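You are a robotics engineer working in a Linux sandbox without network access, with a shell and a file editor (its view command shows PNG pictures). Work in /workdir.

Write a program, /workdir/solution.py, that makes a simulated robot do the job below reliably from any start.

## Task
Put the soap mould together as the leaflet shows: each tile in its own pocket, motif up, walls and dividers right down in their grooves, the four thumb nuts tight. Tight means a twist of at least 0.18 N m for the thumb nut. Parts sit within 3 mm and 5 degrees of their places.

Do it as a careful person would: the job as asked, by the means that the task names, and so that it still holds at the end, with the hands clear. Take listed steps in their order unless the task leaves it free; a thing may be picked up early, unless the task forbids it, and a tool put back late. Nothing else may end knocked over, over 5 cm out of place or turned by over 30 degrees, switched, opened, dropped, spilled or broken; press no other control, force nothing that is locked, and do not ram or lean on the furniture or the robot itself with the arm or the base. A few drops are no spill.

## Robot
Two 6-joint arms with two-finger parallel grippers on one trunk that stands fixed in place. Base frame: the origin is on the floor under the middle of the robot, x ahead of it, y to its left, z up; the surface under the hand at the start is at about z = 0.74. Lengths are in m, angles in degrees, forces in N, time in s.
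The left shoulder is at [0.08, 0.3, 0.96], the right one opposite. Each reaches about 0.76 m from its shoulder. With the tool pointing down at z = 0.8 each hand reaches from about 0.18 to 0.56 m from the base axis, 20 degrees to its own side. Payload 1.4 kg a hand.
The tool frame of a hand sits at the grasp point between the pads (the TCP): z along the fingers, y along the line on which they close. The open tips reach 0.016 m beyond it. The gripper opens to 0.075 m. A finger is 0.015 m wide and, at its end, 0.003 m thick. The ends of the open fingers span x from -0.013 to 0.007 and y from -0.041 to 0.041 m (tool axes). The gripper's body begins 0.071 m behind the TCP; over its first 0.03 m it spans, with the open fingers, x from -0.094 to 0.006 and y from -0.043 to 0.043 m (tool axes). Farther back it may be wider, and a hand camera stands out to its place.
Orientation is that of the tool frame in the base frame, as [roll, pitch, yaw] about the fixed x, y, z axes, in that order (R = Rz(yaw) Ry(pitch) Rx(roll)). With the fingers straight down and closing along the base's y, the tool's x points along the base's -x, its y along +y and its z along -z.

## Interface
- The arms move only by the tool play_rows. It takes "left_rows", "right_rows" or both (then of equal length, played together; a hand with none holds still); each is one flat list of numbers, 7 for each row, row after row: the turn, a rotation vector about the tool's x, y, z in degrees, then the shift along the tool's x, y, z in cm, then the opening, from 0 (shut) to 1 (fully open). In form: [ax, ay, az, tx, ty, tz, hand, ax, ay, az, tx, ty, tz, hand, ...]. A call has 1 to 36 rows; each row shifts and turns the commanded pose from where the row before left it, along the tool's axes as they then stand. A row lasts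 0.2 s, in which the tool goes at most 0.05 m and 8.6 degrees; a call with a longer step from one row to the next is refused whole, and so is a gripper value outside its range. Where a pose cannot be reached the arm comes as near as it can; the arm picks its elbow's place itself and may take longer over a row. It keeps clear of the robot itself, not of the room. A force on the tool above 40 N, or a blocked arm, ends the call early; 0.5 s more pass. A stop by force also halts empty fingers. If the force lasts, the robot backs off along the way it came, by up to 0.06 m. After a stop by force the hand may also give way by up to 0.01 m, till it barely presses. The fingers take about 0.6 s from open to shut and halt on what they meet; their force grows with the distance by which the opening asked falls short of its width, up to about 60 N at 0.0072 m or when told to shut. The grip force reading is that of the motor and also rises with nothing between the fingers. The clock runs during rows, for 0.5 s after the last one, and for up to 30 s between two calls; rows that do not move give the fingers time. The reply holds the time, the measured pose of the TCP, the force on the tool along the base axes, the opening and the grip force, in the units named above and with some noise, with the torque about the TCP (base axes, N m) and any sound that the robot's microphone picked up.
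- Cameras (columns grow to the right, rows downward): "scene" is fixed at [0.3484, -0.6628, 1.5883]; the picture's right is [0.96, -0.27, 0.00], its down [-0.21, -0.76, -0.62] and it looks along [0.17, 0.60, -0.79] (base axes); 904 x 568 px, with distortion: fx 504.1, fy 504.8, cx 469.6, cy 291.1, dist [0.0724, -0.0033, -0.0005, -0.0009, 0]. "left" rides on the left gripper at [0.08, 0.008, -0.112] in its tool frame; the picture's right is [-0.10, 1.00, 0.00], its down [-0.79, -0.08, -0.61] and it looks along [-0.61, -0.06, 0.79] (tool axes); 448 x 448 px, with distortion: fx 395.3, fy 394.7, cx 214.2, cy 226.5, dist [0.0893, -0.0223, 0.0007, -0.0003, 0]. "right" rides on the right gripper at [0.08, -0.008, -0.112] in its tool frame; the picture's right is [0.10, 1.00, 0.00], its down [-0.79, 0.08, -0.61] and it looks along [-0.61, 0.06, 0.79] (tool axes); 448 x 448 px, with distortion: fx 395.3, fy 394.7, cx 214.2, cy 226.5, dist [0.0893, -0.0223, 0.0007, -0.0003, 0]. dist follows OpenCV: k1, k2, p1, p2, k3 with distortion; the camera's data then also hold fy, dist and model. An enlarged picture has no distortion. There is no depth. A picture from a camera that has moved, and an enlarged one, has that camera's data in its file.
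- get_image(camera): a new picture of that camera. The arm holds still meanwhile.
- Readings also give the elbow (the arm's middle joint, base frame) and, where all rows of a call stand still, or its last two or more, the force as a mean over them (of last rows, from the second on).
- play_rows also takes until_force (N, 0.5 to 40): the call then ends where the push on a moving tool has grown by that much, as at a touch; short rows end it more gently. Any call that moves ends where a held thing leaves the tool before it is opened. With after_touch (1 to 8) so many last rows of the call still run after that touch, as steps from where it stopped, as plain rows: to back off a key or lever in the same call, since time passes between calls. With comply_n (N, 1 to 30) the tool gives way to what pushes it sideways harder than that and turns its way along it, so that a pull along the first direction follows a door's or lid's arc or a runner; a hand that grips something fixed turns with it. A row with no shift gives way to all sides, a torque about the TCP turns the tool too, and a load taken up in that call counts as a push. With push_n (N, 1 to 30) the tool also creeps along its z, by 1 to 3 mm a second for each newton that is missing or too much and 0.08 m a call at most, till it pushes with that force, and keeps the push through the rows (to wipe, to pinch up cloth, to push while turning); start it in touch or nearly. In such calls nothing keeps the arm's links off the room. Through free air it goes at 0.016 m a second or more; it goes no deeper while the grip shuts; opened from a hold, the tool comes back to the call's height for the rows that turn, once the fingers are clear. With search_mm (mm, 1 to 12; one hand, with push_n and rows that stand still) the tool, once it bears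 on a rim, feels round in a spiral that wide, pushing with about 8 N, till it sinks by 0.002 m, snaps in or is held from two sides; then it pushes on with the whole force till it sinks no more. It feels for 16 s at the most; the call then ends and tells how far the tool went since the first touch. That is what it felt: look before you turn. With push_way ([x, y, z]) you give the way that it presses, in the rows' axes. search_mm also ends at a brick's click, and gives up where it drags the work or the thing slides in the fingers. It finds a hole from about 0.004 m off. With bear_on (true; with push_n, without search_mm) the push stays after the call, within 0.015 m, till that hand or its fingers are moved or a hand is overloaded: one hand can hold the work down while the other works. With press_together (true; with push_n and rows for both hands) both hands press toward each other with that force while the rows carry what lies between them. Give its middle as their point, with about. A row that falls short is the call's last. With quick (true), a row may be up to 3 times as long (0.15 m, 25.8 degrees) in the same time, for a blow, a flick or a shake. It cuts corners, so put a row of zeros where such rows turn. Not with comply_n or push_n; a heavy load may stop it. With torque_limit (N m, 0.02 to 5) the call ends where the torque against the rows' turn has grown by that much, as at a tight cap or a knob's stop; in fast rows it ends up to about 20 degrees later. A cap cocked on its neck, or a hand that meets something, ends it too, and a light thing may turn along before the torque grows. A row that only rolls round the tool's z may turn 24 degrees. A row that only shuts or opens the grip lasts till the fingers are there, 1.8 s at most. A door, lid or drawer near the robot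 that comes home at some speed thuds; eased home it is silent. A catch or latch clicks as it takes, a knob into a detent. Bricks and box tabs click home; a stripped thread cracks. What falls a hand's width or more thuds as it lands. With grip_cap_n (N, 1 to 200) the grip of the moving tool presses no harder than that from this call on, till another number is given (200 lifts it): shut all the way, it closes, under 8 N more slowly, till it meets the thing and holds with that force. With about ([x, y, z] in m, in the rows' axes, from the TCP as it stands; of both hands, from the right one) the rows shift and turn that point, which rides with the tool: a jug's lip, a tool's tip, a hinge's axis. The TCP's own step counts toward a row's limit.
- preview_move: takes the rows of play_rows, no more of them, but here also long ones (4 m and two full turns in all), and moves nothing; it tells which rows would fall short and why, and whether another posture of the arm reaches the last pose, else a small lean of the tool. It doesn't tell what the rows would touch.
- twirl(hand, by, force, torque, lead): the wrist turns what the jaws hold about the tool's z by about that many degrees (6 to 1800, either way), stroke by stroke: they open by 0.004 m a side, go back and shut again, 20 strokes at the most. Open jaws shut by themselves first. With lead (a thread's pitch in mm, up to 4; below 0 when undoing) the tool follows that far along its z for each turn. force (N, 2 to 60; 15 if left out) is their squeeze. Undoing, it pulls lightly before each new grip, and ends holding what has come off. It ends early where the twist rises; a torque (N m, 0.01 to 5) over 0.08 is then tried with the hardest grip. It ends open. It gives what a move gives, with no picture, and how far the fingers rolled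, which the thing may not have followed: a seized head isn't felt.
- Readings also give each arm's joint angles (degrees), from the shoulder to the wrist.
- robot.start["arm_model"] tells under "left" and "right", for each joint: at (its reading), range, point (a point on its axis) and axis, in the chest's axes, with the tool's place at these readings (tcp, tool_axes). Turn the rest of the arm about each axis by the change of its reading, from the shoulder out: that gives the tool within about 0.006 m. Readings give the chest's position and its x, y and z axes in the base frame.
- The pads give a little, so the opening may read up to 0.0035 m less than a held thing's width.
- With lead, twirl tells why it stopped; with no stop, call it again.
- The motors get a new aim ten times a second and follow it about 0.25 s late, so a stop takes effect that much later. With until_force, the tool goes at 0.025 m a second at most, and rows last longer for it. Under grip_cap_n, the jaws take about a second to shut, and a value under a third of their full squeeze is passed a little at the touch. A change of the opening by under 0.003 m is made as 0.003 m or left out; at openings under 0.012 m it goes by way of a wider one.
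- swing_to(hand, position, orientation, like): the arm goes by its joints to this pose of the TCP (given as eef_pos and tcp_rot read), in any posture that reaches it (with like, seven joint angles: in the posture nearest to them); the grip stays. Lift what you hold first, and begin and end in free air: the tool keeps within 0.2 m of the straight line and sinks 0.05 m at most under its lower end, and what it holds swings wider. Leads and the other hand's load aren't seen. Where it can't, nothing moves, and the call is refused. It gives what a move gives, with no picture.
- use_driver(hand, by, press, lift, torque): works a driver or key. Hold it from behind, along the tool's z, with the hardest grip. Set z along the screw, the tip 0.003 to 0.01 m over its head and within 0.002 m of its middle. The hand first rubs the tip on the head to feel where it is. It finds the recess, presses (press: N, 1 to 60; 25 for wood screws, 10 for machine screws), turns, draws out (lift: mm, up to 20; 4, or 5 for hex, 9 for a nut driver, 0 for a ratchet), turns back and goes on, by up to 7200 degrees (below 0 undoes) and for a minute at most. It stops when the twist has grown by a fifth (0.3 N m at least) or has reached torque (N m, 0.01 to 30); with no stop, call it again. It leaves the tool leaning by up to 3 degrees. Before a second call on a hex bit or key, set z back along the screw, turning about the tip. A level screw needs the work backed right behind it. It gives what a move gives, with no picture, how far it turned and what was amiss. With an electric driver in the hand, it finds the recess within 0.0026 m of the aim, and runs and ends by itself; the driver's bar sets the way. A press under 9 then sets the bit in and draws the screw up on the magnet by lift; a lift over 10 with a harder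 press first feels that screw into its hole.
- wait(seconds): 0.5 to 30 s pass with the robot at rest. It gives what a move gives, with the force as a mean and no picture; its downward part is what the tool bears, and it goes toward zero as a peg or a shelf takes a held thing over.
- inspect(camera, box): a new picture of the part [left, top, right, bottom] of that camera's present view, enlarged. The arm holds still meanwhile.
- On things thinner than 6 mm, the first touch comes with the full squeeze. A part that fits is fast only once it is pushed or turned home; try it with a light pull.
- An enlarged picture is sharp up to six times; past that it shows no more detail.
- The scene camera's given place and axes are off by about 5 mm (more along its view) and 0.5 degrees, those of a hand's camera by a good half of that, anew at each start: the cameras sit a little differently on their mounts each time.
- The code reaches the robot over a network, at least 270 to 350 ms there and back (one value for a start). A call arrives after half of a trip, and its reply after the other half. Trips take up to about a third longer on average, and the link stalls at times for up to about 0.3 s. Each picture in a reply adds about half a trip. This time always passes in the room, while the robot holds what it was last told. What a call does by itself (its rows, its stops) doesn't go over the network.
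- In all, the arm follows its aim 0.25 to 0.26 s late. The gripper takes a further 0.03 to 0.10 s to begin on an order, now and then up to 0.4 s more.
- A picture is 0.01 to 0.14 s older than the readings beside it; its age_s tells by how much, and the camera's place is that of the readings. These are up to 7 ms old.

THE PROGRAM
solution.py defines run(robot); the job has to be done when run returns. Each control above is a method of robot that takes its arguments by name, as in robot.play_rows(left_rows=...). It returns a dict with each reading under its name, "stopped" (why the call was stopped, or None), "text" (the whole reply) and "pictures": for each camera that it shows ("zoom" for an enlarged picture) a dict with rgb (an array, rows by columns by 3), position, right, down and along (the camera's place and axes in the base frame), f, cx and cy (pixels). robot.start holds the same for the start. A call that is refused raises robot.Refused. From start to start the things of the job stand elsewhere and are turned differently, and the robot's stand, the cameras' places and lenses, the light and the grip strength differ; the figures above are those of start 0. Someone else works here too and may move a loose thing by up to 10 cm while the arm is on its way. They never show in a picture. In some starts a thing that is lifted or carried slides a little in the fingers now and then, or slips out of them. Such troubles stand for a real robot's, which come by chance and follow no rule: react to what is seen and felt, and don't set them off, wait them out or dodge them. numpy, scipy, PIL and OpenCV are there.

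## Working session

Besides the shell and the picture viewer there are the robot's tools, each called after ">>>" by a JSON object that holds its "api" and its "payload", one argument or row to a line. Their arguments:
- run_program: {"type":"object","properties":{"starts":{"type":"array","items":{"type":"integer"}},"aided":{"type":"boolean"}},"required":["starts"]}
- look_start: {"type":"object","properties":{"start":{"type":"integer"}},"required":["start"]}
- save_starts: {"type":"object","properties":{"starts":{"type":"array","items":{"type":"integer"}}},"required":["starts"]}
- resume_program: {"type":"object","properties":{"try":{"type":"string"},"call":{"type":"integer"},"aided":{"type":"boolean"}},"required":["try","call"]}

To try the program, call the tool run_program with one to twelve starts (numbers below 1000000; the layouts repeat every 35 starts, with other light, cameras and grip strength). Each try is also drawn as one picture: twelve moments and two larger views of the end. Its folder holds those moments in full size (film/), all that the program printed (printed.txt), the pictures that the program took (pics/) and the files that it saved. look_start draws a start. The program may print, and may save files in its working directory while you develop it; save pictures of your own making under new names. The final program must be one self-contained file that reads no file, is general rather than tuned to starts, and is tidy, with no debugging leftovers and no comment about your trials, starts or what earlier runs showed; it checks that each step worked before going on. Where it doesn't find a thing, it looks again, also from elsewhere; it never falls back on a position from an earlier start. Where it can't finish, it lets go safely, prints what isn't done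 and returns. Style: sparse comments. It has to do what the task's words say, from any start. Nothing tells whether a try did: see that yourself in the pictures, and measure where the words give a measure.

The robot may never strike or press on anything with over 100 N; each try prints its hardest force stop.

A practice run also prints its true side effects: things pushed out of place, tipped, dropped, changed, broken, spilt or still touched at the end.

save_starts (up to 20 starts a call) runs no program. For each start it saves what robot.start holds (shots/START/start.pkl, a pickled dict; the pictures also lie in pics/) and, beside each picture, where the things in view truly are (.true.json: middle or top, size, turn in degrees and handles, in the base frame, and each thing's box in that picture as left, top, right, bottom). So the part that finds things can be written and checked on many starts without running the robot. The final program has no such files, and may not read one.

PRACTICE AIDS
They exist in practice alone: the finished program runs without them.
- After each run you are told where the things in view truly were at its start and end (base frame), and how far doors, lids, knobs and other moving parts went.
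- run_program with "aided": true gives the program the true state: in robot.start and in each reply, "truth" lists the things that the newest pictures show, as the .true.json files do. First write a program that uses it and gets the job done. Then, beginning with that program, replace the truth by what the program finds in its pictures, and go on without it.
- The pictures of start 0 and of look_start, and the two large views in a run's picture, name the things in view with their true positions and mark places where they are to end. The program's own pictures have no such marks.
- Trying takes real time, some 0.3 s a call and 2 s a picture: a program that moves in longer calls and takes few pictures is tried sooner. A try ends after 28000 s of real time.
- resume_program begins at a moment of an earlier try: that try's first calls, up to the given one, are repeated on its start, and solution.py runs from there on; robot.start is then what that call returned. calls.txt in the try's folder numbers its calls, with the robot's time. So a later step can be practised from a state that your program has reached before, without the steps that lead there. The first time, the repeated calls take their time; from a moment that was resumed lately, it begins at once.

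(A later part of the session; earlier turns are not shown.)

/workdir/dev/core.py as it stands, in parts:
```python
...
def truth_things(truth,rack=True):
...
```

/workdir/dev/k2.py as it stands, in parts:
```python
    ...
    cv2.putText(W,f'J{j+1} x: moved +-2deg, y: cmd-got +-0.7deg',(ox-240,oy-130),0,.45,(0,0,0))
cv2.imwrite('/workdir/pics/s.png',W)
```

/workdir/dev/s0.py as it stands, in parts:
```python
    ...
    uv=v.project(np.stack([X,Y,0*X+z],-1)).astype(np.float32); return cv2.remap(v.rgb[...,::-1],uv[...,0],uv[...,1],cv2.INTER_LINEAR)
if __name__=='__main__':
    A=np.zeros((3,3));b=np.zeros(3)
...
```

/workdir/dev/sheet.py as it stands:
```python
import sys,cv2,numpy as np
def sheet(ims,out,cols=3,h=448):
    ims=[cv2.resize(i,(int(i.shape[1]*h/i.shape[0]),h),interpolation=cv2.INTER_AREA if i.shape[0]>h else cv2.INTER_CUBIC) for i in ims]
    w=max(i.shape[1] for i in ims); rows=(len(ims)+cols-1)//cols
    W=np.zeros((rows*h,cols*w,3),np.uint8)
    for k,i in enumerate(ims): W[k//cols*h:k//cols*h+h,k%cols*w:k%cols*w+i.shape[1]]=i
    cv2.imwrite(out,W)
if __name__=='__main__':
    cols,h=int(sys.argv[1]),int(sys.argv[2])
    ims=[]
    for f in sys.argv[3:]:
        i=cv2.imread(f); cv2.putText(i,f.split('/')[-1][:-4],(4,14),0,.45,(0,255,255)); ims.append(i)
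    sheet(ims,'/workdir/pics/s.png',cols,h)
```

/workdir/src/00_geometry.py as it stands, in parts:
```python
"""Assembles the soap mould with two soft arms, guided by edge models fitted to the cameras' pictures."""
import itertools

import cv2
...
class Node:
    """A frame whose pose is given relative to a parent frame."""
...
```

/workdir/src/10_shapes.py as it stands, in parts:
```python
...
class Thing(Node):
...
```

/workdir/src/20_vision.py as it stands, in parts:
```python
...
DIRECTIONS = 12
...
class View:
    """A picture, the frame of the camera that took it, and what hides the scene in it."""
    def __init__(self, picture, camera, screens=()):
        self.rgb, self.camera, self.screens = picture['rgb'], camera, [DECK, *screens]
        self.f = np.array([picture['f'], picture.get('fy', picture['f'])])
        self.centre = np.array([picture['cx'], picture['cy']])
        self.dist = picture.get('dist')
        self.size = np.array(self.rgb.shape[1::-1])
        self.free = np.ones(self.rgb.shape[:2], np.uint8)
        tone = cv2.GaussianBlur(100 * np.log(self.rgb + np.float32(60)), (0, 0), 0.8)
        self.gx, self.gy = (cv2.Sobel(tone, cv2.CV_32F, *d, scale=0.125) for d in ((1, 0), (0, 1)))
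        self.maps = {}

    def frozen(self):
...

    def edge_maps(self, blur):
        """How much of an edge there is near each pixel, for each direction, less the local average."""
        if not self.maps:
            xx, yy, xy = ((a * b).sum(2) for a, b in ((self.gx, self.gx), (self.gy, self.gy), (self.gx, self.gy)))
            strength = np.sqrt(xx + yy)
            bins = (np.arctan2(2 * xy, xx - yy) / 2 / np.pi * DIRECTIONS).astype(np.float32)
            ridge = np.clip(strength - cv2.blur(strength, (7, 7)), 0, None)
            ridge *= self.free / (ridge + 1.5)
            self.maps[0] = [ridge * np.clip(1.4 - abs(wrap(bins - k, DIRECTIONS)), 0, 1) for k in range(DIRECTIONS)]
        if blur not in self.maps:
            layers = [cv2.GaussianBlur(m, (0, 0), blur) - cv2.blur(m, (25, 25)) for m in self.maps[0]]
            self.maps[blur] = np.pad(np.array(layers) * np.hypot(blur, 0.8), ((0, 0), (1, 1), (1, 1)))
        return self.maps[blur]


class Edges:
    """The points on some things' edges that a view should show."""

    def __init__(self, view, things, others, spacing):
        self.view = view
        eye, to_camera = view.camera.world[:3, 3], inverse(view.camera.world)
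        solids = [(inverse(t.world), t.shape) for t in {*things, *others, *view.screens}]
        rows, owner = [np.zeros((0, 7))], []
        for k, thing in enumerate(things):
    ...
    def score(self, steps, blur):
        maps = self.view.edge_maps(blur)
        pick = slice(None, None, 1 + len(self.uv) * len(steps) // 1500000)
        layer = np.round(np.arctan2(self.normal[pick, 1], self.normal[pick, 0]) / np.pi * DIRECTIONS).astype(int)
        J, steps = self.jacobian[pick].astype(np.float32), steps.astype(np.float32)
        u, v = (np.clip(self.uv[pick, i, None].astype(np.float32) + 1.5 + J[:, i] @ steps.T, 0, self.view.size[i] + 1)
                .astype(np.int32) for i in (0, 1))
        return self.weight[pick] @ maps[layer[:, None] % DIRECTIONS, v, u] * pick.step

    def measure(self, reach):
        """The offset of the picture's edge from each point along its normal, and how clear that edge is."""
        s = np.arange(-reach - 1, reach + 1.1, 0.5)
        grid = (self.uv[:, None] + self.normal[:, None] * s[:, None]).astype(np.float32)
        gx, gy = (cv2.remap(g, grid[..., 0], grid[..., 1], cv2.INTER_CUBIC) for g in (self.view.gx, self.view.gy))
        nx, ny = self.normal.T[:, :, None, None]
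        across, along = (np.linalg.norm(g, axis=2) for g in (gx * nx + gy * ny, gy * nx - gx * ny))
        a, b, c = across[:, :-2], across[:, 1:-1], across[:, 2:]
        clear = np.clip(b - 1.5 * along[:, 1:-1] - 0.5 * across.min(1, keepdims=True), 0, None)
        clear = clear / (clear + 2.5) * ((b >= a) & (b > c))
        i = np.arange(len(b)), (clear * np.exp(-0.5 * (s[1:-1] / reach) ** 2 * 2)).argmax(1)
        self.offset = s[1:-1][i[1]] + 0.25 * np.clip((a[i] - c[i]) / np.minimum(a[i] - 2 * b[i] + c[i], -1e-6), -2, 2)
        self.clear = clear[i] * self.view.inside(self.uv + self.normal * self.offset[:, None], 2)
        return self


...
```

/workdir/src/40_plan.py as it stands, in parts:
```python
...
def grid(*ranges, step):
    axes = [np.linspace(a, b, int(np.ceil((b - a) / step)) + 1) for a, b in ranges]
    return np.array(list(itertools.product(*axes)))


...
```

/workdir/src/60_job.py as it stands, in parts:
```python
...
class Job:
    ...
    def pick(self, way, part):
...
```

>>> {"api": "run_program", "payload": {
  "starts": [36,38,53,54,57,66,68,47,61,44,51,58],
  "aided": true
}}

```text
start 36: the program ran to its end; ended at 150 s after 60 calls; force stops 0; side effects: none; picture: runs/027_start36/film.png
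truly, at the start (base frame, m): mould base middle [0.468, -0.07, 0.786], turned -98.0 degrees; pink motif tile middle [0.427, -0.388, 0.747], turned -16.0 degrees; yellow motif tile middle [0.309, -0.552, 0.747], turned -43.0 degrees; teal motif tile middle [0.44, -0.258, 0.747], turned -90.0 degrees; purple motif tile middle [0.297, -0.284, 0.747], turned -112.0 degrees; orange motif tile middle [0.409, -0.545, 0.747], turned 178.0 degrees; blue motif tile middle [0.312, -0.399, 0.747], turned -20.0 degrees; long wall middle [0.284, 0.182, 0.765], turned -98.0 degrees; end wall middle [0.4, 0.251, 0.765], turned 88.0 degrees; cross divider middle [0.589, 0.23, 0.771], turned -107.0 degrees; clamp bar middle [0.546, -0.376, 0.745], turned 83.0 degrees; long wall middle [0.342, 0.226, 0.765], turned 86.0 degrees; end wall middle [0.463, 0.218, 0.765], turned -85.0 degrees; cross divider middle [0.627, 0.218, 0.771], turned -107.0 degrees; clamp bar middle [0.657, -0.204, 0.745], turned -83.0 degrees; long divider middle [0.551, 0.241, 0.771], turned -107.0 degrees
truly, at the end (base frame, m): mould base middle [0.468, -0.07, 0.786], turned -98.0 degrees; pink motif tile middle [0.427, -0.388, 0.747], turned -16.0 degrees; yellow motif tile middle [0.309, -0.552, 0.747], turned -43.0 degrees; teal motif tile middle [0.44, -0.258, 0.747], turned -90.0 degrees; purple motif tile middle [0.297, -0.284, 0.747], turned -112.0 degrees; orange motif tile middle [0.409, -0.545, 0.747], turned 178.0 degrees; blue motif tile middle [0.312, -0.399, 0.747], turned -20.0 degrees; long wall middle [0.284, 0.182, 0.765], turned -98.0 degrees; end wall middle [0.4, 0.251, 0.765], turned 88.0 degrees; cross divider middle [0.589, 0.23, 0.771], turned -107.0 degrees; clamp bar middle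 [0.546, -0.376, 0.745], turned 83.0 degrees; long wall middle [0.342, 0.226, 0.765], turned 86.0 degrees; end wall middle [0.463, 0.218, 0.765], turned -85.0 degrees; cross divider middle [0.627, 0.218, 0.771], turned -107.0 degrees; clamp bar middle [0.657, -0.204, 0.745], turned -83.0 degrees; long divider middle [0.551, 0.241, 0.771], turned -107.0 degrees
 -0.9]
[36 255s]  fit calibrate 0.94/318  [-2.6 -2.1  1.8 -0.3 -0.  -0.3]
[38 258s]  fit calibrate 0.83/390  [-0.4 -1.4 -0.5 -0.3  0.5 -0.3]
[41 262s]  fit calibrate 0.81/394  [-0.5  0.3 -0.  -0.1  0.1  0.2]
[43 266s]  fit calibrate 0.86/505  [ 1.   0.7 -0.5  0.2 -0.4 -0.1]
[45 269s]  fit calibrate 0.83/459  [2.  0.8 0.6 0.1 0.  0.2]
[59 284s] left over 343.9791624341369 14
[60 288s] checkpoint
                                                                                                                                                                                                                                                                                                                                                                                                                                                                                                                                                                                                                                                                                                                                                                                                                                                                                                                                                                                                                                                                                                                                                                                                                                                                                                                                                                                                                                                                                                                                                                                                                                                                                                       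                                                                                                                                                                                                                                                                                                                                                                                                                                                                             .

start 38: the program did not end by itself; ended at 117 s after 48 calls; force stops 0; side effects: none; picture: runs/027_start38/film.png
truly, at the start (base frame, m): mould base middle [0.63, -0.091, 0.786], turned -146.0 degrees; pink motif tile middle [0.498, -0.418, 0.747], turned 82.0 degrees; yellow motif tile middle [0.423, -0.521, 0.747], turned -168.0 degrees; teal motif tile middle [0.512, -0.315, 0.747], turned -91.0 degrees; purple motif tile middle [0.416, -0.299, 0.747], turned -74.0 degrees; orange motif tile middle [0.512, -0.511, 0.747], turned -99.0 degrees; blue motif tile middle [0.378, -0.392, 0.747], turned -103.0 degrees; long wall middle [0.371, 0.293, 0.765], turned -84.0 degrees; end wall middle [0.498, 0.21, 0.765], turned 93.0 degrees; cross divider middle [0.657, 0.198, 0.771], turned -94.0 degrees; clamp bar middle [0.604, -0.379, 0.745], turned -99.0 degrees; long wall middle [0.434, 0.19, 0.765], turned 93.0 degrees; end wall middle [0.54, 0.174, 0.765], turned -88.0 degrees; cross divider middle [0.696, 0.195, 0.771], turned -94.0 degrees; clamp bar middle [0.775, -0.339, 0.745], turned 9.0 degrees; long divider middle [0.617, 0.201, 0.771], turned -94.0 degrees
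truly, at the end (base frame, m): mould base middle [0.63, -0.091, 0.786], turned -146.0 degrees; pink motif tile middle [0.498, -0.418, 0.747], turned 82.0 degrees; yellow motif tile middle [0.423, -0.521, 0.747], turned -168.0 degrees; teal motif tile middle [0.512, -0.315, 0.747], turned -91.0 degrees; purple motif tile middle [0.416, -0.299, 0.747], turned -74.0 degrees; orange motif tile middle [0.512, -0.511, 0.747], turned -99.0 degrees; blue motif tile middle [0.378, -0.392, 0.747], turned -103.0 degrees; long wall middle [0.371, 0.293, 0.765], turned -84.0 degrees; end wall middle [0.498, 0.21, 0.765], turned 93.0 degrees; cross divider middle [0.657, 0.198, 0.771], turned -94.0 degrees; clamp bar middle [0.604, -0.379, 0.745], turned -99.0 degrees; long wall middle [0.434, 0.19, 0.765], turned 93.0 degrees; end wall middle [0.54, 0.174, 0.765], turned -88.0 degrees; cross divider middle [0.696, 0.195, 0.771], turned -94.0 degrees; clamp bar middle [0.775, -0.339, 0.745], turned 9.0 degrees; long divider middle [0.617, 0.201, 0.771], turned -94.0 degrees
[0 0s]  fit find_mount 0.91/188  [-3.1  1.1 -0.3  0.   0.1  0.4]
[0 0s]  fit find_mount 0.86/193  [ 0.5 -1.   1.2 -0.1  0.  -0.2]
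[4 5s] zoom 1430.4 [[0. 0. 0. 0.]
 [0. 0. 0. 0.]
 [0. 0. 0. 0.]
 [0. 0. 0. 0.]]
[6 9s]  fit calibrate 0.93/443  [ 7.8  1.6 -6.6  1.4 -2.9  1.8]
[8 14s]  fit calibrate 0.94/338  [ 1.7 -4.3  2.7 -0.3 -0.8 -0.5]
[10 17s]  fit calibrate 0.86/396  [ 0.   1.  -2.5  0.3  0.3 -0.1]
[12 19s]  fit calibrate 0.90/375  [-0.3  0.2  0.2 -0.1  0.6  0.1]
[14 24s]  fit calibrate 0.84/431  [-0.2  0.8 -0.2 -0.2 -0.   0. ]
[16 27s]  fit calibrate 0.87/380  [-0.1  0.1 -0.3 -0.  -0.2  0.2]
[30 46s] left over 700.0480457712811 7
[33 233s]  fit calibrate 0.92/356  [ 6.7 -4.5  1.4 -0.1 -1.   2.3]
[35 245s]  fit calibrate 0.90/468  [-0.9  0.2  1.1 -0.2  0.   0. ]
[37 251s]  fit calibrate 0.88/447  [ 2.7 -0.2 -0.2  0.2 -0.1  0.3]
[39 254s]  fit calibrate 0.87/407  [-0.2  2.   0.2 -0.2  0.3  0.4]
[41 257s]  fit calibrate 0.85/549  [-2.1  0.6  0.2  0.3 -0.4  0.2]
[43 261s]  fit calibrate 0.87/395  [ 1.5  0.6 -0.3 -0.1 -0.1  0.1]

start 53: the program ran to its end; ended at 149 s after 59 calls; force stops 0; side effects: none; picture: runs/027_start53/film.png
truly, at the start (base frame, m): mould base middle [0.541, 0.032, 0.786], turned -88.0 degrees; pink motif tile middle [0.663, -0.319, 0.747], turned -179.0 degrees; yellow motif tile middle [0.387, -0.42, 0.747], turned -126.0 degrees; purple motif tile middle [0.424, -0.177, 0.747], turned -107.0 degrees; orange motif tile middle [0.518, -0.363, 0.747], turned -70.0 degrees; blue motif tile middle [0.407, -0.28, 0.747], turned -136.0 degrees; long wall middle [0.383, 0.374, 0.765], turned 89.0 degrees; end wall middle [0.484, 0.307, 0.765], turned 92.0 degrees; cross divider middle [0.642, 0.367, 0.771], turned -78.0 degrees; clamp bar middle [0.545, -0.468, 0.745], turned -170.0 degrees; long wall middle [0.435, 0.366, 0.765], turned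 88.0 degrees; end wall middle [0.545, 0.31, 0.765], turned -86.0 degrees; cross divider middle [0.681, 0.375, 0.771], turned -78.0 degrees; clamp bar middle [0.723, -0.027, 0.745], turned -68.0 degrees; long divider middle [0.603, 0.359, 0.771], turned -78.0 degrees; thumb nut middle [0.371, 0.136, 0.747], turned 121.0 degrees
truly, at the end (base frame, m): mould base middle [0.541, 0.032, 0.786], turned -88.0 degrees; pink motif tile middle [0.663, -0.319, 0.747], turned -179.0 degrees; yellow motif tile middle [0.387, -0.42, 0.747], turned -126.0 degrees; teal motif tile middle [0.575, -0.188, 0.747], turned -169.0 degrees; orange motif tile middle [0.518, -0.363, 0.747], turned -70.0 degrees; blue motif tile middle [0.407, -0.28, 0.747], turned -136.0 degrees; long wall middle [0.383, 0.374, 0.765], turned 89.0 degrees; end wall middle [0.484, 0.307, 0.765], turned 92.0 degrees; cross divider middle [0.642, 0.367, 0.771], turned -78.0 degrees; clamp bar middle [0.545, -0.468, 0.745], turned -170.0 degrees; long wall middle [0.435, 0.366, 0.765], turned 88.0 degrees; end wall middle [0.545, 0.31, 0.765], turned -86.0 degrees; cross divider middle [0.681, 0.375, 0.771], turned -78.0 degrees; clamp bar middle [0.723, -0.027, 0.745], turned -68.0 degrees; long divider middle [0.603, 0.359, 0.771], turned -78.0 degrees; thumb nut middle [0.371, 0.136, 0.747], turned 121.0 degrees
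]
[36 256s]  fit calibrate 0.92/357  [-0.  -0.9 -1.1  0.   0.1  0.1]
[38 262s]  fit calibrate 0.90/428  [ 7.6 -0.3  4.   0.9 -1.7  0.6]
[40 265s]  fit calibrate 0.85/423  [-0.6  0.5 -0.3 -0.   0.  -0. ]
[42 271s]  fit calibrate 0.83/425  [ 0.7 -1.7 -0.6 -0.  -0.4  0.3]
[44 273s]  fit calibrate 0.87/426  [ 0.4 -0.5 -0.3 -0.4 -0.3 -0.1]
[58 290s] left over 337.167671206724 14
[59 292s] checkpoint
                                                                                                                                                                                                                                                                                                                                                                                                                                                                                                                                                                                                                                                                                                                                                                                                                                                                                                                                                                                                                                                                                                                                                                                                                                                                                                                                                                                                                                                                                                                                                                                                                                                                                                                                                                                                                                                                                                                                                                                                                                                                                  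                                                                                                  .

start 54: the program ran to its end; ended at 144 s after 58 calls; force stops 0; side effects: none; picture: runs/027_start54/film.png
truly, at the start (base frame, m): mould base middle [0.688, -0.014, 0.786], turned 94.0 degrees; pink motif tile middle [0.564, -0.371, 0.747], turned -91.0 degrees; yellow motif tile middle [0.405, -0.466, 0.747], turned 58.0 degrees; teal motif tile middle [0.56, -0.248, 0.747], turned -47.0 degrees; purple motif tile middle [0.409, -0.231, 0.747], turned 90.0 degrees; orange motif tile middle [0.636, -0.499, 0.747], turned 19.0 degrees; blue motif tile middle [0.465, -0.379, 0.747], turned -95.0 degrees; long wall middle [0.379, 0.347, 0.765], turned 81.0 degrees; end wall middle [0.497, 0.22, 0.765], turned 96.0 degrees; cross divider middle [0.634, 0.262, 0.771], turned -72.0 degrees; clamp bar middle [0.485, -0.058, 0.745], turned 104.0 degrees; long wall middle [0.446, 0.255, 0.765], turned 87.0 degrees; end wall middle [0.539, 0.264, 0.765], turned -89.0 degrees; cross divider middle [0.672, 0.274, 0.771], turned -72.0 degrees; clamp bar middle [0.778, -0.381, 0.745], turned -127.0 degrees; long divider middle [0.596, 0.249, 0.771], turned -72.0 degrees
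truly, at the end (base frame, m): mould base middle [0.688, -0.014, 0.786], turned 94.0 degrees; pink motif tile middle [0.564, -0.371, 0.747], turned -91.0 degrees; yellow motif tile middle [0.405, -0.466, 0.747], turned 58.0 degrees; teal motif tile middle [0.56, -0.248, 0.747], turned -47.0 degrees; purple motif tile middle [0.409, -0.231, 0.747], turned 90.0 degrees; orange motif tile middle [0.636, -0.499, 0.747], turned 19.0 degrees; blue motif tile middle [0.465, -0.379, 0.747], turned -95.0 degrees; long wall middle [0.379, 0.347, 0.765], turned 81.0 degrees; end wall middle [0.497, 0.22, 0.765], turned 96.0 degrees; cross divider middle [0.634, 0.262, 0.771], turned -72.0 degrees; clamp bar middle [0.485, -0.058, 0.745], turned 104.0 degrees; long wall middle [0.446, 0.255, 0.765], turned 87.0 degrees; end wall middle [0.539, 0.264, 0.765], turned -89.0 degrees; cross divider middle [0.672, 0.274, 0.771], turned -72.0 degrees; clamp bar middle [0.778, -0.381, 0.745], turned -127.0 degrees; long divider middle [0.596, 0.249, 0.771], turned -72.0 degrees

[35 246s]  fit calibrate 0.91/334  [-1.   0.3 -0.8  0.1  0.2  0.1]
[37 251s]  fit calibrate 0.84/436  [-0.3  1.1 -1.5 -0.2  0.7  0.2]
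[39 256s]  fit calibrate 0.86/392  [-1.5  0.2 -0.6 -0.1 -0.2 -0.3]
[41 259s]  fit calibrate 0.87/442  [-0.3 -0.9  2.   0.1  0.2 -0. ]
[43 264s]  fit calibrate 0.90/395  [-0.5  0.3 -3.2 -0.1  0.1  0.2]
[57 280s] left over 353.4488719279204 14
[58 281s] checkpoint
                                                                                                                                                                                                                                                                                                                                                                                                                                                                                                                                                                                                                                                                                                                                                                                                                                                                                                                                                                                                                                                                                                                                                                                                                                                                                                                                                                                                                                                                                                                                                                                                                                                                                                                                                                                                                                                                                                                                                                                                                                                                                                                                                                                    .

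start 57: the program did not end by itself; ended at 53 s after 21 calls; force stops 0; side effects: none; picture: runs/027_start57/film.png
truly, at the start (base frame, m): mould base middle [0.506, 0.093, 0.786], turned -105.0 degrees; pink motif tile middle [0.433, -0.232, 0.747], turned -173.0 degrees; yellow motif tile middle [0.29, -0.414, 0.747], turned -84.0 degrees; teal motif tile middle [0.416, -0.121, 0.747], turned -100.0 degrees; purple motif tile middle [0.297, -0.17, 0.747], turned -69.0 degrees; orange motif tile middle [0.422, -0.351, 0.747], turned -155.0 degrees; blue motif tile middle [0.297, -0.326, 0.747], turned 125.0 degrees; long wall middle [0.281, 0.377, 0.765], turned -101.0 degrees; end wall middle [0.402, 0.395, 0.765], turned 86.0 degrees; cross divider middle [0.53, 0.371, 0.771], turned -88.0 degrees; clamp bar middle [0.517, -0.257, 0.745], turned -94.0 degrees; long wall middle [0.345, 0.386, 0.765], turned 91.0 degrees; end wall middle [0.436, 0.362, 0.765], turned -91.0 degrees; cross divider middle [0.57, 0.372, 0.771], turned -88.0 degrees; clamp bar middle [0.644, -0.25, 0.745], turned -75.0 degrees; long divider middle [0.49, 0.369, 0.771], turned -88.0 degrees
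truly, at the end (base frame, m): mould base middle [0.506, 0.093, 0.786], turned -105.0 degrees; pink motif tile middle [0.433, -0.232, 0.747], turned -173.0 degrees; yellow motif tile middle [0.29, -0.414, 0.747], turned -84.0 degrees; teal motif tile middle [0.416, -0.121, 0.747], turned -100.0 degrees; purple motif tile middle [0.297, -0.17, 0.747], turned -69.0 degrees; orange motif tile middle [0.422, -0.351, 0.747], turned -155.0 degrees; blue motif tile middle [0.297, -0.326, 0.747], turned 125.0 degrees; long wall middle [0.281, 0.377, 0.765], turned -101.0 degrees; end wall middle [0.402, 0.395, 0.765], turned 86.0 degrees; cross divider middle [0.53, 0.371, 0.771], turned -88.0 degrees; clamp bar middle [0.517, -0.257, 0.745], turned -94.0 degrees; long wall middle [0.345, 0.386, 0.765], turned 91.0 degrees; end wall middle [0.436, 0.362, 0.765], turned -91.0 degrees; cross divider middle [0.57, 0.372, 0.771], turned -88.0 degrees; clamp bar middle [0.644, -0.25, 0.745], turned -75.0 degrees; long divider middle [0.49, 0.369, 0.771], turned -88.0 degrees
[0 0s]  fit find_mount 0.87/185  [-1.4 -0.5 -3.3  0.1 -0.1 -0.1]
[0 0s]  fit find_mount 0.70/188  [-2.2 -0.1 -0.4 -0.1  0.2  0. ]
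[4 5s] zoom 1500.2 [[0. 0. 0. 0.]
 [0. 0. 0. 0.]
 [0. 0. 0. 0.]
 [0. 0. 0. 0.]]
[6 9s]  fit calibrate 0.91/359  [11.5  3.6 -6.8  1.2 -3.9  0.7]
[8 15s]  fit calibrate 0.92/345  [ 0.1 -1.2  2.2 -0.4  0.  -0.2]
[10 18s]  fit calibrate 0.83/453  [-1.3 -1.7 -1.9  0.   0.4  0. ]
[12 23s]  fit calibrate 0.85/373  [-1.1 -0.6 -0.  -0.4  0.1  0.2]
[14 25s]  fit calibrate 0.85/363  [ 0.5 -1.3 -1.4 -0.  -0.3  0.1]
[16 28s]  fit calibrate 0.85/405  [-0.5  1.  -0.3  0.  -0.4 -0.3]

start 66: the program did not end by itself; ended at 78 s after 22 calls; force stops 0; side effects: none; picture: runs/027_start66/film.png
truly, at the start (base frame, m): mould base middle [0.552, -0.076, 0.786], turned -1.0 degrees; pink motif tile middle [0.447, -0.392, 0.747], turned -88.0 degrees; yellow motif tile middle [0.407, -0.554, 0.747], turned -60.0 degrees; teal motif tile middle [0.486, -0.294, 0.747], turned -75.0 degrees; purple motif tile middle [0.355, -0.272, 0.747], turned 59.0 degrees; orange motif tile middle [0.474, -0.462, 0.747], turned -86.0 degrees; blue motif tile middle [0.349, -0.414, 0.747], turned 122.0 degrees; long wall middle [0.339, 0.215, 0.765], turned -88.0 degrees; end wall middle [0.441, 0.174, 0.765], turned 80.0 degrees; cross divider middle [0.625, 0.131, 0.771], turned -91.0 degrees; clamp bar middle [0.598, -0.421, 0.745], turned -90.0 degrees; long wall middle [0.387, 0.168, 0.765], turned 90.0 degrees; end wall middle [0.502, 0.172, 0.765], turned -84.0 degrees; cross divider middle [0.665, 0.13, 0.771], turned -91.0 degrees; clamp bar middle [0.783, -0.386, 0.745], turned 90.0 degrees; long divider middle [0.585, 0.132, 0.771], turned -91.0 degrees
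truly, at the end (base frame, m): mould base middle [0.552, -0.076, 0.786], turned -1.0 degrees; pink motif tile middle [0.447, -0.392, 0.747], turned -88.0 degrees; yellow motif tile middle [0.407, -0.554, 0.747], turned -60.0 degrees; teal motif tile middle [0.486, -0.294, 0.747], turned -75.0 degrees; purple motif tile middle [0.355, -0.272, 0.747], turned 59.0 degrees; orange motif tile middle [0.474, -0.462, 0.747], turned -86.0 degrees; blue motif tile middle [0.349, -0.414, 0.747], turned 122.0 degrees; long wall middle [0.339, 0.215, 0.765], turned -88.0 degrees; end wall middle [0.441, 0.174, 0.765], turned 80.0 degrees; cross divider middle [0.625, 0.131, 0.771], turned -91.0 degrees; clamp bar middle [0.598, -0.421, 0.745], turned -90.0 degrees; long wall middle [0.387, 0.168, 0.765], turned 90.0 degrees; end wall middle [0.502, 0.172, 0.765], turned -84.0 degrees; cross divider middle [0.665, 0.13, 0.771], turned -91.0 degrees; clamp bar middle [0.783, -0.386, 0.745], turned 90.0 degrees; long divider middle [0.585, 0.132, 0.771], turned -91.0 degrees
[0 0s]  fit find_mount 0.89/190  [-1.1 -2.7 -0.5  0.  -0.  -0.1]
[0 1s]  fit find_mount 0.83/190  [-1.4  1.6  0.   0.1  0.1 -0. ]
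[4 7s] zoom 2204.9 [[0. 0. 0. 0.]
 [0. 0. 0. 0.]
 [0. 0. 0. 0.]
 [0. 0. 0. 0.]]
[6 12s]  fit calibrate 0.92/450  [-9.8 -1.2  5.3 -2.7  2.9 -0.8]
[8 18s]  fit calibrate 0.92/352  [ 7.4  8.1 -2.4  0.1 -0.8  0.1]
[10 24s]  fit calibrate 0.86/424  [-2.4 -3.1 -2.3  0.1  0.3 -0.3]
[12 30s]  fit calibrate 0.86/357  [ 1.1 -0.7 -0.  -0.5  0.1 -0.1]
[14 215s]  fit calibrate 0.87/437  [-0.3 -1.4  0.1 -0.  -0.   0.2]
[16 227s]  fit calibrate 0.86/340  [ 0.8 -1.6  0.8 -0.1 -0.1  0.3]

start 68: the program did not end by itself; ended at 115 s after 43 calls; force stops 0; side effects: none; picture: runs/027_start68/film.png
truly, at the start (base frame, m): mould base middle [0.475, 0.037, 0.786], turned -98.0 degrees; pink motif tile middle [0.427, -0.31, 0.747], turned -152.0 degrees; yellow motif tile middle [0.283, -0.361, 0.747], turned -42.0 degrees; teal motif tile middle [0.398, -0.187, 0.747], turned -67.0 degrees; purple motif tile middle [0.305, -0.169, 0.747], turned -1.0 degrees; orange motif tile middle [0.479, -0.439, 0.747], turned 92.0 degrees; blue motif tile middle [0.308, -0.261, 0.747], turned 6.0 degrees; long wall middle [0.277, 0.321, 0.765], turned -93.0 degrees; end wall middle [0.399, 0.333, 0.765], turned 88.0 degrees; cross divider middle [0.578, 0.297, 0.771], turned -100.0 degrees; clamp bar middle [0.545, -0.235, 0.745], turned 77.0 degrees; long wall middle [0.348, 0.342, 0.765], turned 85.0 degrees; end wall middle [0.462, 0.356, 0.765], turned -71.0 degrees; cross divider middle [0.618, 0.29, 0.771], turned -100.0 degrees; clamp bar middle [0.644, -0.17, 0.745], turned 94.0 degrees; long divider middle [0.539, 0.304, 0.771], turned -100.0 degrees
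truly, at the end (base frame, m): mould base middle [0.475, 0.037, 0.786], turned -98.0 degrees; pink motif tile middle [0.427, -0.31, 0.747], turned -152.0 degrees; yellow motif tile middle [0.283, -0.361, 0.747], turned -42.0 degrees; teal motif tile middle [0.398, -0.187, 0.747], turned -67.0 degrees; purple motif tile middle [0.305, -0.169, 0.747], turned -1.0 degrees; orange motif tile middle [0.479, -0.439, 0.747], turned 92.0 degrees; blue motif tile middle [0.308, -0.261, 0.747], turned 6.0 degrees; long wall middle [0.277, 0.321, 0.765], turned -93.0 degrees; end wall middle [0.399, 0.333, 0.765], turned 88.0 degrees; cross divider middle [0.578, 0.297, 0.771], turned -100.0 degrees; clamp bar middle [0.545, -0.235, 0.745], turned 77.0 degrees; long wall middle [0.348, 0.342, 0.765], turned 85.0 degrees; end wall middle [0.462, 0.356, 0.765], turned -71.0 degrees; cross divider middle [0.618, 0.29, 0.771], turned -100.0 degrees; clamp bar middle [0.644, -0.17, 0.745], turned 94.0 degrees; long divider middle [0.539, 0.304, 0.771], turned -100.0 degrees
[0 0s]  fit find_mount 0.87/186  [ 0.7 -0.9 -2.7  0.   0.   0.1]
[0 1s]  fit find_mount 0.83/192  [-1.3  0.4  1.4 -0.1  0.  -0.3]
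[4 6s] zoom 1463.2 [[0. 0. 0. 0.]
 [0. 0. 0. 0.]
 [0. 0. 0. 0.]
 [0. 0. 0. 0.]]
[6 9s]  fit calibrate 0.92/426  [14.1 -4.4 -2.  -0.4 -4.   2.2]
[8 14s]  fit calibrate 0.92/369  [ 1.  -0.3  0.1  0.1 -0.2 -0.3]
[10 17s]  fit calibrate 0.85/383  [ 0.1 -0.1 -1.5  0.5  0.2  0.2]
[12 22s]  fit calibrate 0.84/443  [-1.3 -2.2 -0.1 -0.5  0.1  0.4]
[14 25s]  fit calibrate 0.82/416  [-0.5 -1.4 -0.8 -0.3 -0.3  0.1]
[16 29s]  fit calibrate 0.86/498  [-0.1  1.3  0.5 -0.2  0.1 -0.1]
[30 48s] left over 724.8221521349399 7
[33 235s]  fit calibrate 0.93/356  [-2.7  0.4 -2.2  0.7  0.6 -0.1]
[35 243s]  fit calibrate 0.94/343  [ 0.8 -0.7 -0.5  0.1  0.  -0.1]
[37 249s]  fit calibrate 0.89/436  [ 0.1 -1.3  1.   0.1  0.1 -0.1]
[39 254s]  fit calibrate 0.84/436  [-1.7  1.  -1.3  0.2  0.3  0.2]
[41 258s]  fit calibrate 0.86/384  [-0.9 -0.5  0.1  0.2 -0.1  0.3]
[43 261s]  fit calibrate 0.88/533  [ 1.4  0.1 -1.5  0.2 -0.1  0.2]

start 47: the program ran to its end; ended at 131 s after 58 calls; force stops 0; side effects: none; picture: runs/027_start47/film.png
truly, at the start (base frame, m): mould base middle [0.567, -0.09, 0.786], turned -24.0 degrees; pink motif tile middle [0.467, -0.397, 0.747], turned -86.0 degrees; yellow motif tile middle [0.365, -0.532, 0.747], turned 122.0 degrees; teal motif tile middle [0.461, -0.286, 0.747], turned -106.0 degrees; purple motif tile middle [0.346, -0.276, 0.747], turned -138.0 degrees; blue motif tile middle [0.368, -0.412, 0.747], turned -110.0 degrees; long wall middle [0.33, 0.249, 0.765], turned 91.0 degrees; end wall middle [0.435, 0.194, 0.765], turned 97.0 degrees; cross divider middle [0.692, 0.224, 0.771], turned -79.0 degrees; clamp bar middle [0.56, -0.38, 0.745], turned -90.0 degrees; long wall middle [0.381, 0.248, 0.765], turned 93.0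 degrees; end wall middle [0.519, 0.261, 0.765], turned -93.0 degrees; cross divider middle [0.732, 0.231, 0.771], turned -79.0 degrees; clamp bar middle [0.719, -0.414, 0.745], turned -33.0 degrees; long divider middle [0.653, 0.216, 0.771], turned -79.0 degrees; thumb nut middle [0.336, 0.09, 0.747], turned -158.0 degrees
truly, at the end (base frame, m): mould base middle [0.567, -0.09, 0.786], turned -24.0 degrees; pink motif tile middle [0.467, -0.397, 0.747], turned -86.0 degrees; yellow motif tile middle [0.365, -0.532, 0.747], turned 122.0 degrees; teal motif tile middle [0.461, -0.286, 0.747], turned -106.0 degrees; purple motif tile middle [0.346, -0.276, 0.747], turned -138.0 degrees; orange motif tile middle [0.48, -0.5, 0.747], turned 68.0 degrees; blue motif tile middle [0.368, -0.412, 0.747], turned -110.0 degrees; long wall middle [0.33, 0.249, 0.765], turned 91.0 degrees; end wall middle [0.435, 0.194, 0.765], turned 97.0 degrees; cross divider middle [0.692, 0.224, 0.771], turned -79.0 degrees; clamp bar middle [0.56, -0.38, 0.745], turned -90.0 degrees; long wall middle [0.381, 0.248, 0.765], turned 93.0 degrees; end wall middle [0.519, 0.261, 0.765], turned -93.0 degrees; cross divider middle [0.732, 0.231, 0.771], turned -79.0 degrees; clamp bar middle [0.719, -0.414, 0.745], turned -33.0 degrees; long divider middle [0.653, 0.216, 0.771], turned -79.0 degrees

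[35 241s]  fit calibrate 0.90/391  [ 0.1  1.2 -0.6  0.1 -0.   0.4]
[37 246s]  fit calibrate 0.86/431  [-4.9 -3.2  0.6  0.3  0.1 -0. ]
[39 251s]  fit calibrate 0.86/441  [-0.   2.4 -1.5  0.3 -0.4 -0. ]
[41 254s]  fit calibrate 0.84/465  [ 1.3 -0.3 -0.7 -0.2  0.1  0. ]
[43 258s]  fit calibrate 0.86/398  [-0.5 -0.5  0.6 -0.4  0.2  0.1]
[57 274s] left over 353.0478433067034 14
[58 276s] checkpoint
                                                                                                                                                                                                                                                                                                                                                                                                                                                                                                                                                                                                                                                                                                                                                                                                                                                                                                                                                                                                                                                                                                                                                                                                                                                                                                                                                                                                                                                                                                                                                                                                                                                                                                                                                                                                                                                                                                                                                                                                                                                                                   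                                                                                                 .

start 61: the program ran to its end; ended at 148 s after 58 calls; force stops 0; side effects: none; picture: runs/027_start61/film.png
truly, at the start (base frame, m): mould base middle [0.602, 0.016, 0.786], turned -134.0 degrees; pink motif tile middle [0.495, -0.279, 0.747], turned -94.0 degrees; yellow motif tile middle [0.446, -0.445, 0.747], turned -120.0 degrees; teal motif tile middle [0.593, -0.227, 0.747], turned -96.0 degrees; purple motif tile middle [0.399, -0.251, 0.747], turned 58.0 degrees; orange motif tile middle [0.511, -0.352, 0.747], turned -97.0 degrees; blue motif tile middle [0.372, -0.341, 0.747], turned -90.0 degrees; long wall middle [0.386, 0.327, 0.765], turned -84.0 degrees; end wall middle [0.505, 0.372, 0.765], turned 89.0 degrees; cross divider middle [0.647, 0.293, 0.771], turned -87.0 degrees; clamp bar middle [0.603, -0.377, 0.745], turned 88.0 degrees; long wall middle [0.443, 0.336, 0.765], turned 86.0 degrees; end wall middle [0.535, 0.331, 0.765], turned -91.0 degrees; cross divider middle [0.687, 0.295, 0.771], turned -87.0 degrees; clamp bar middle [0.758, -0.334, 0.745], turned -40.0 degrees; long divider middle [0.607, 0.291, 0.771], turned -87.0 degrees
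truly, at the end (base frame, m): mould base middle [0.602, 0.016, 0.786], turned -134.0 degrees; pink motif tile middle [0.495, -0.279, 0.747], turned -94.0 degrees; yellow motif tile middle [0.446, -0.445, 0.747], turned -120.0 degrees; teal motif tile middle [0.593, -0.227, 0.747], turned -96.0 degrees; orange motif tile middle [0.511, -0.352, 0.747], turned -97.0 degrees; blue motif tile middle [0.372, -0.341, 0.747], turned -90.0 degrees; long wall middle [0.386, 0.327, 0.765], turned -84.0 degrees; end wall middle [0.505, 0.372, 0.765], turned 89.0 degrees; cross divider middle [0.647, 0.293, 0.771], turned -87.0 degrees; clamp bar middle [0.603, -0.377, 0.745], turned 88.0 degrees; long wall middle [0.443, 0.336, 0.765], turned 86.0 degrees; end wall middle [0.535, 0.331, 0.765], turned -91.0 degrees; cross divider middle [0.687, 0.295, 0.771], turned -87.0 degrees; clamp bar middle [0.758, -0.334, 0.745], turned -40.0 degrees; long divider middle [0.607, 0.291, 0.771], turned -87.0 degrees; thumb nut middle [0.399, 0.118, 0.747], turned -125.0 degrees

[35 253s]  fit calibrate 0.92/413  [ 2.  -2.1 -0.7 -0.  -0.6 -0.1]
[37 256s]  fit calibrate 0.91/389  [ 1.3  1.8  0.4 -0.1  0.2  0.3]
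[39 261s]  fit calibrate 0.89/440  [-0.8 -0.  -0.1  0.3 -0.1  0. ]
[41 265s]  fit calibrate 0.88/426  [ 1.2  0.4 -1.9  0.3 -0.1  0.2]
[43 270s]  fit calibrate 0.90/481  [-0.1  0.2  0.5 -0.1 -0.2 -0.1]
[57 288s] left over 339.1934458946016 14
[58 291s] checkpoint
                                                                                                                                                                                                                                                                                                                                                                                                                                                                                                                                                                                                                                                                                                                                                                                                                                                                                                                                                                                                                                                                                                                                                                                                                                                                                                                                                                                                                                                                                                                                                                                                                                                                                                                                                                                                                                                                                                                                                                                                                                                                                                                                                                                    .

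start 44: the program ran to its end; ended at 155 s after 59 calls; force stops 0; side effects: none; picture: runs/027_start44/film.png
truly, at the start (base frame, m): mould base middle [0.482, -0.015, 0.786], turned 172.0 degrees; pink motif tile middle [0.348, -0.387, 0.747], turned -81.0 degrees; yellow motif tile middle [0.252, -0.503, 0.747], turned -132.0 degrees; teal motif tile middle [0.43, -0.21, 0.747], turned -105.0 degrees; purple motif tile middle [0.287, -0.182, 0.747], turned 10.0 degrees; orange motif tile middle [0.396, -0.521, 0.747], turned -2.0 degrees; blue motif tile middle [0.293, -0.276, 0.747], turned -171.0 degrees; long wall middle [0.241, 0.216, 0.765], turned -97.0 degrees; end wall middle [0.335, 0.264, 0.765], turned 90.0 degrees; cross divider middle [0.551, 0.2, 0.771], turned -98.0 degrees; clamp bar middle [0.479, -0.378, 0.745], turned -98.0 degrees; long wall middle [0.3, 0.226, 0.765], turned 89.0 degrees; end wall middle [0.416, 0.26, 0.765], turned -75.0 degrees; cross divider middle [0.591, 0.195, 0.771], turned -98.0 degrees; clamp bar middle [0.728, -0.373, 0.745], turned -106.0 degrees; long divider middle [0.511, 0.206, 0.771], turned -98.0 degrees
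truly, at the end (base frame, m): mould base middle [0.482, -0.015, 0.786], turned 172.0 degrees; pink motif tile middle [0.348, -0.387, 0.747], turned -81.0 degrees; yellow motif tile middle [0.252, -0.503, 0.747], turned -132.0 degrees; teal motif tile middle [0.43, -0.21, 0.747], turned -105.0 degrees; purple motif tile middle [0.287, -0.182, 0.747], turned 10.0 degrees; orange motif tile middle [0.396, -0.521, 0.747], turned -2.0 degrees; blue motif tile middle [0.293, -0.276, 0.747], turned -171.0 degrees; long wall middle [0.241, 0.216, 0.765], turned -97.0 degrees; end wall middle [0.335, 0.264, 0.765], turned 90.0 degrees; cross divider middle [0.551, 0.2, 0.771], turned -98.0 degrees; clamp bar middle [0.479, -0.378, 0.745], turned -98.0 degrees; long wall middle [0.3, 0.226, 0.765], turned 89.0 degrees; end wall middle [0.416, 0.26, 0.765], turned -75.0 degrees; cross divider middle [0.591, 0.195, 0.771], turned -98.0 degrees; clamp bar middle [0.728, -0.373, 0.745], turned -106.0 degrees; long divider middle [0.511, 0.206, 0.771], turned -98.0 degrees

[36 255s]  fit calibrate 0.93/328  [ 0.2 -0.5  0.1  0.1  0.   0.1]
[38 261s]  fit calibrate 0.86/404  [-3.5 -2.6 -5.  -0.2  1.7 -0.8]
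[40 264s]  fit calibrate 0.92/389  [-0.3  3.8  0.2  0.4 -0.2  0.2]
[42 268s]  fit calibrate 0.86/438  [ 0.3 -0.5 -0.1 -0.3 -0.3 -0.1]
[44 271s]  fit calibrate 0.89/426  [ 0.1 -0.7 -1.6  0.2 -0.1  0.1]
[58 287s] left over 340.9547604538089 14
[59 289s] checkpoint
                                                                                                                                                                                                                                                                                                                                                                                                                                                                                                                                                                                                                                                                                                                                                                                                                                                                                                                                                                                                                                                                                                                                                                                                                                                                                                                                                                                                                                                                                                                                                                                                                                                                                                                                                                                                                                                                                                                                                                                                                                                                                                                                                                                    .

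start 51: the program ran to its end; ended at 143 s after 58 calls; force stops 0; side effects: none; picture: runs/027_start51/film.png
truly, at the start (base frame, m): mould base middle [0.483, -0.148, 0.786], turned -180.0 degrees; pink motif tile middle [0.428, -0.458, 0.747], turned 44.0 degrees; yellow motif tile middle [0.335, -0.615, 0.747], turned -32.0 degrees; teal motif tile middle [0.398, -0.373, 0.747], turned -95.0 degrees; purple motif tile middle [0.291, -0.326, 0.747], turned 5.0 degrees; orange motif tile middle [0.468, -0.613, 0.747], turned 101.0 degrees; blue motif tile middle [0.311, -0.485, 0.747], turned -121.0 degrees; long wall middle [0.271, 0.211, 0.765], turned -90.0 degrees; end wall middle [0.317, 0.143, 0.765], turned 87.0 degrees; cross divider middle [0.542, 0.203, 0.771], turned -84.0 degrees; clamp bar middle [0.67, -0.429, 0.745], turned -69.0 degrees; long wall middle [0.357, 0.201, 0.765], turned 91.0 degrees; end wall middle [0.419, 0.091, 0.765], turned -93.0 degrees; cross divider middle [0.582, 0.207, 0.771], turned -84.0 degrees; clamp bar middle [0.549, -0.448, 0.745], turned 108.0 degrees; long divider middle [0.502, 0.199, 0.771], turned -84.0 degrees
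truly, at the end (base frame, m): mould base middle [0.483, -0.148, 0.786], turned -180.0 degrees; pink motif tile middle [0.428, -0.458, 0.747], turned 44.0 degrees; yellow motif tile middle [0.335, -0.615, 0.747], turned -32.0 degrees; teal motif tile middle [0.398, -0.373, 0.747], turned -95.0 degrees; purple motif tile middle [0.291, -0.326, 0.747], turned 5.0 degrees; orange motif tile middle [0.468, -0.613, 0.747], turned 101.0 degrees; blue motif tile middle [0.311, -0.485, 0.747], turned -121.0 degrees; long wall middle [0.271, 0.211, 0.765], turned -90.0 degrees; end wall middle [0.317, 0.143, 0.765], turned 87.0 degrees; cross divider middle [0.542, 0.203, 0.771], turned -84.0 degrees; clamp bar middle [0.67, -0.429, 0.745], turned -69.0 degrees; long wall middle [0.357, 0.201, 0.765], turned 91.0 degrees; end wall middle [0.419, 0.091, 0.765], turned -93.0 degrees; cross divider middle [0.582, 0.207, 0.771], turned -84.0 degrees; clamp bar middle [0.549, -0.448, 0.745], turned 108.0 degrees; long divider middle [0.502, 0.199, 0.771], turned -84.0 degrees
[35 253s]  fit calibrate 0.93/392  [ 6.2 -2.4 -0.8  0.2 -1.8 -0.1]
[37 256s]  fit calibrate 0.89/460  [ 0.4 -1.3 -0.4 -0.3  0.3 -0.1]
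[39 261s]  fit calibrate 0.90/463  [-0.6 -0.5  0.4 -0.2 -0.4  0.2]
[41 264s]  fit calibrate 0.88/362  [-0.1 -0.7 -1.1  0.1 -0.   0.3]
[43 267s]  fit calibrate 0.88/433  [-0.6  0.1  0.1  0.  -0.2  0. ]
[57 283s] left over 350.28285695453536 14
[58 285s] checkpoint
                                                                                                                                                                                                                                                                                                                                                                                                                                                                                                                                                                                                                                                                                                                                                                                                                                                                                                                                                                                                                                                                                                                                                                                                                                                                                                                                                                                                                                                                                                                                                                                                                                                                                                                                                                                                                                                                                                                                                                                                                                                                                                                                                                                    .

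start 58: the program ran to its end; ended at 141 s after 59 calls; force stops 0; side effects: none; picture: runs/027_start58/film.png
truly, at the start (base frame, m): mould base middle [0.454, -0.108, 0.786], turned 94.0 degrees; pink motif tile middle [0.433, -0.422, 0.747], turned -73.0 degrees; yellow motif tile middle [0.25, -0.58, 0.747], turned -139.0 degrees; teal motif tile middle [0.346, -0.321, 0.747], turned -72.0 degrees; purple motif tile middle [0.25, -0.357, 0.747], turned -105.0 degrees; orange motif tile middle [0.381, -0.515, 0.747], turned -171.0 degrees; blue motif tile middle [0.289, -0.464, 0.747], turned -70.0 degrees; long wall middle [0.23, 0.172, 0.765], turned -86.0 degrees; end wall middle [0.341, 0.154, 0.765], turned 92.0 degrees; cross divider middle [0.495, 0.193, 0.771], turned -120.0 degrees; clamp bar middle [0.615, -0.347, 0.745], turned 0.0 degrees; long wall middle [0.291, 0.207, 0.765], turned 96.0 degrees; end wall middle [0.383, 0.144, 0.765], turned -90.0 degrees; cross divider middle [0.53, 0.173, 0.771], turned -120.0 degrees; clamp bar middle [0.693, -0.471, 0.745], turned -137.0 degrees; long divider middle [0.461, 0.213, 0.771], turned -120.0 degrees
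truly, at the end (base frame, m): mould base middle [0.454, -0.108, 0.786], turned 94.0 degrees; pink motif tile middle [0.433, -0.422, 0.747], turned -73.0 degrees; yellow motif tile middle [0.25, -0.58, 0.747], turned -139.0 degrees; teal motif tile middle [0.346, -0.321, 0.747], turned -72.0 degrees; purple motif tile middle [0.25, -0.357, 0.747], turned -105.0 degrees; orange motif tile middle [0.381, -0.515, 0.747], turned -171.0 degrees; blue motif tile middle [0.289, -0.464, 0.747], turned -70.0 degrees; long wall middle [0.23, 0.172, 0.765], turned -86.0 degrees; end wall middle [0.341, 0.154, 0.765], turned 92.0 degrees; cross divider middle [0.495, 0.193, 0.771], turned -120.0 degrees; clamp bar middle [0.615, -0.347, 0.745], turned 0.0 degrees; long wall middle [0.291, 0.207, 0.765], turned 96.0 degrees; end wall middle [0.383, 0.144, 0.765], turned -90.0 degrees; cross divider middle [0.53, 0.173, 0.771], turned -120.0 degrees; clamp bar middle [0.693, -0.471, 0.745], turned -137.0 degrees; long divider middle [0.461, 0.213, 0.771], turned -120.0 degrees
[36 252s]  fit calibrate 0.92/382  [-0.7  0.2 -1.2  0.  -0.2  0.1]
[38 257s]  fit calibrate 0.88/431  [-0.6 -2.7 -1.9 -0.4  0.8  0. ]
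[40 260s]  fit calibrate 0.86/474  [-0.2 -0.   1.1  0.2 -0.   0.1]
[42 264s]  fit calibrate 0.91/353  [ 0.9  0.3  1.  -0.2  0.1 -0.2]
[44 267s]  fit calibrate 0.87/514  [-0.6  0.  -0.3  0.1 -0.3  0.1]
[58 282s] left over 352.49839567293236 14
[59 284s] checkpoint
                                                                                                                                                                                                                                                                                                                                                                                                                                                                                                                                                                                                                                                                                                                                                                                                                                                                                                                                                                                                                                                                                                                                                                                                                                                                                                                                                                                                                                                                                                                                                                                                                                                                                                                                                                                                                                                                                                                                                                                                                                                                                                                                                                                    .
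```

```bash
cd /workdir
python - <<'E'
p='src/20_vision.py'; s=open(p).read()
s=s.replace("""        tone = cv2.GaussianBlur(100 * np.log(self.rgb + np.float32(60)), (0, 0), 0.8)
        self.gx, self.gy = (cv2.Sobel(tone, cv2.CV_32F, *d, scale=0.125) for d in ((1, 0), (0, 1)))
        self.maps = {}
""","""        tone = cv2.GaussianBlur(100 * np.log(self.rgb + np.float32(60)), (0, 0), 0.8)
        self.slopes = [cv2.Sobel(tone, cv2.CV_32F, *d, scale=16).astype(np.int16) for d in ((1, 0), (0, 1))]
""")
a=s.index("    def edge_maps"); b=s.index("class Edges")
s=s[:a]+'''    @functools.lru_cache(maxsize=8)
    def edge_maps(self, blur):
        """How much of an edge there is near each pixel (in hundredths), for each direction, less the local average."""
        gx, gy = (g / np.float32(128) for g in self.slopes)
        xx, yy, xy = (np.einsum('ijk,ijk->ij', a, b) for a, b in ((gx, gx), (gy, gy), (gx, gy)))
        strength = np.sqrt(xx + yy)
        bins = (np.arctan2(2 * xy, xx - yy) * (DIRECTIONS / 2 / np.pi)) % DIRECTIONS
        ridge = np.maximum(strength - cv2.blur(strength, (7, 7)), 0)
        ridge *= self.free / (ridge + 1.5) * (100 * math.hypot(blur, 0.8))
        maps = np.zeros((DIRECTIONS, *(self.size[::-1] + 2)), np.int16)
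        for k in range(DIRECTIONS):
            layer = ridge * np.clip(abs(abs(bins - k) - DIRECTIONS / 2) - (DIRECTIONS / 2 - 1.4), 0, 1)
            maps[k, 1:-1, 1:-1] = cv2.GaussianBlur(layer, (0, 0), blur) - cv2.blur(layer, (25, 25))
        return np.clip(maps, -127, 127).astype(np.int8)


'''+s[b:]
s=s.replace("len(steps) // 1500000)","len(steps) // 1000000)")
s=s.replace("return self.weight[pick] @ maps[layer[:, None] % DIRECTIONS, v, u] * pick.step","return (self.weight[pick] * pick.step / 100).astype(np.float32) @ maps[layer[:, None] % DIRECTIONS, v, u]")
s=s.replace("gx, gy = (cv2.remap(g, grid[..., 0], grid[..., 1], cv2.INTER_CUBIC) for g in (self.view.gx, self.view.gy))","gx, gy = (cv2.remap(g, grid[..., 0], grid[..., 1], cv2.INTER_CUBIC) / 128 for g in self.view.slopes)")
open(p,'w').write(s)
p='src/00_geometry.py'; s=open(p).read()
s=s.replace("import itertools\n","import functools\nimport itertools\nimport math\n"); open(p,'w').write(s)
E
cat > dev/sv.py <<'E'
from core import *
STARTS=[36,44,47,51,53,54,58,61]
def mk(d):
    v=View(d,Node(d['C']),[Thing(k,T) for k,T in d['screens']]); v.free=np.unpackbits(d['free'])[:v.free.size].reshape(v.free.shape); return v
def load(s,run='027'):
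    o=pickle.load(open(f'/workdir/runs/{run}_start{s}/log.pkl','rb'))
    return dict(scene=mk(o['scene']),zoom=mk(o['zoom']),hand=[mk(d) for d in o['hand']],cal=[mk(d) for d in o['cal']],truth=truth_things(o['truth']))
if __name__=='__main__':
    D=load(int(sys.argv[1])); t=time.time(); D['hand'][0].edge_maps(2); print(time.time()-t)
    sheet([v.rgb[...,::-1] for v in D['hand']]+[D['zoom'].rgb[:,166:737,::-1]],'/workdir/pics/s.png',5,300)
E
cd dev && python sv.py 53
```

```text
0.02109360694885254
```

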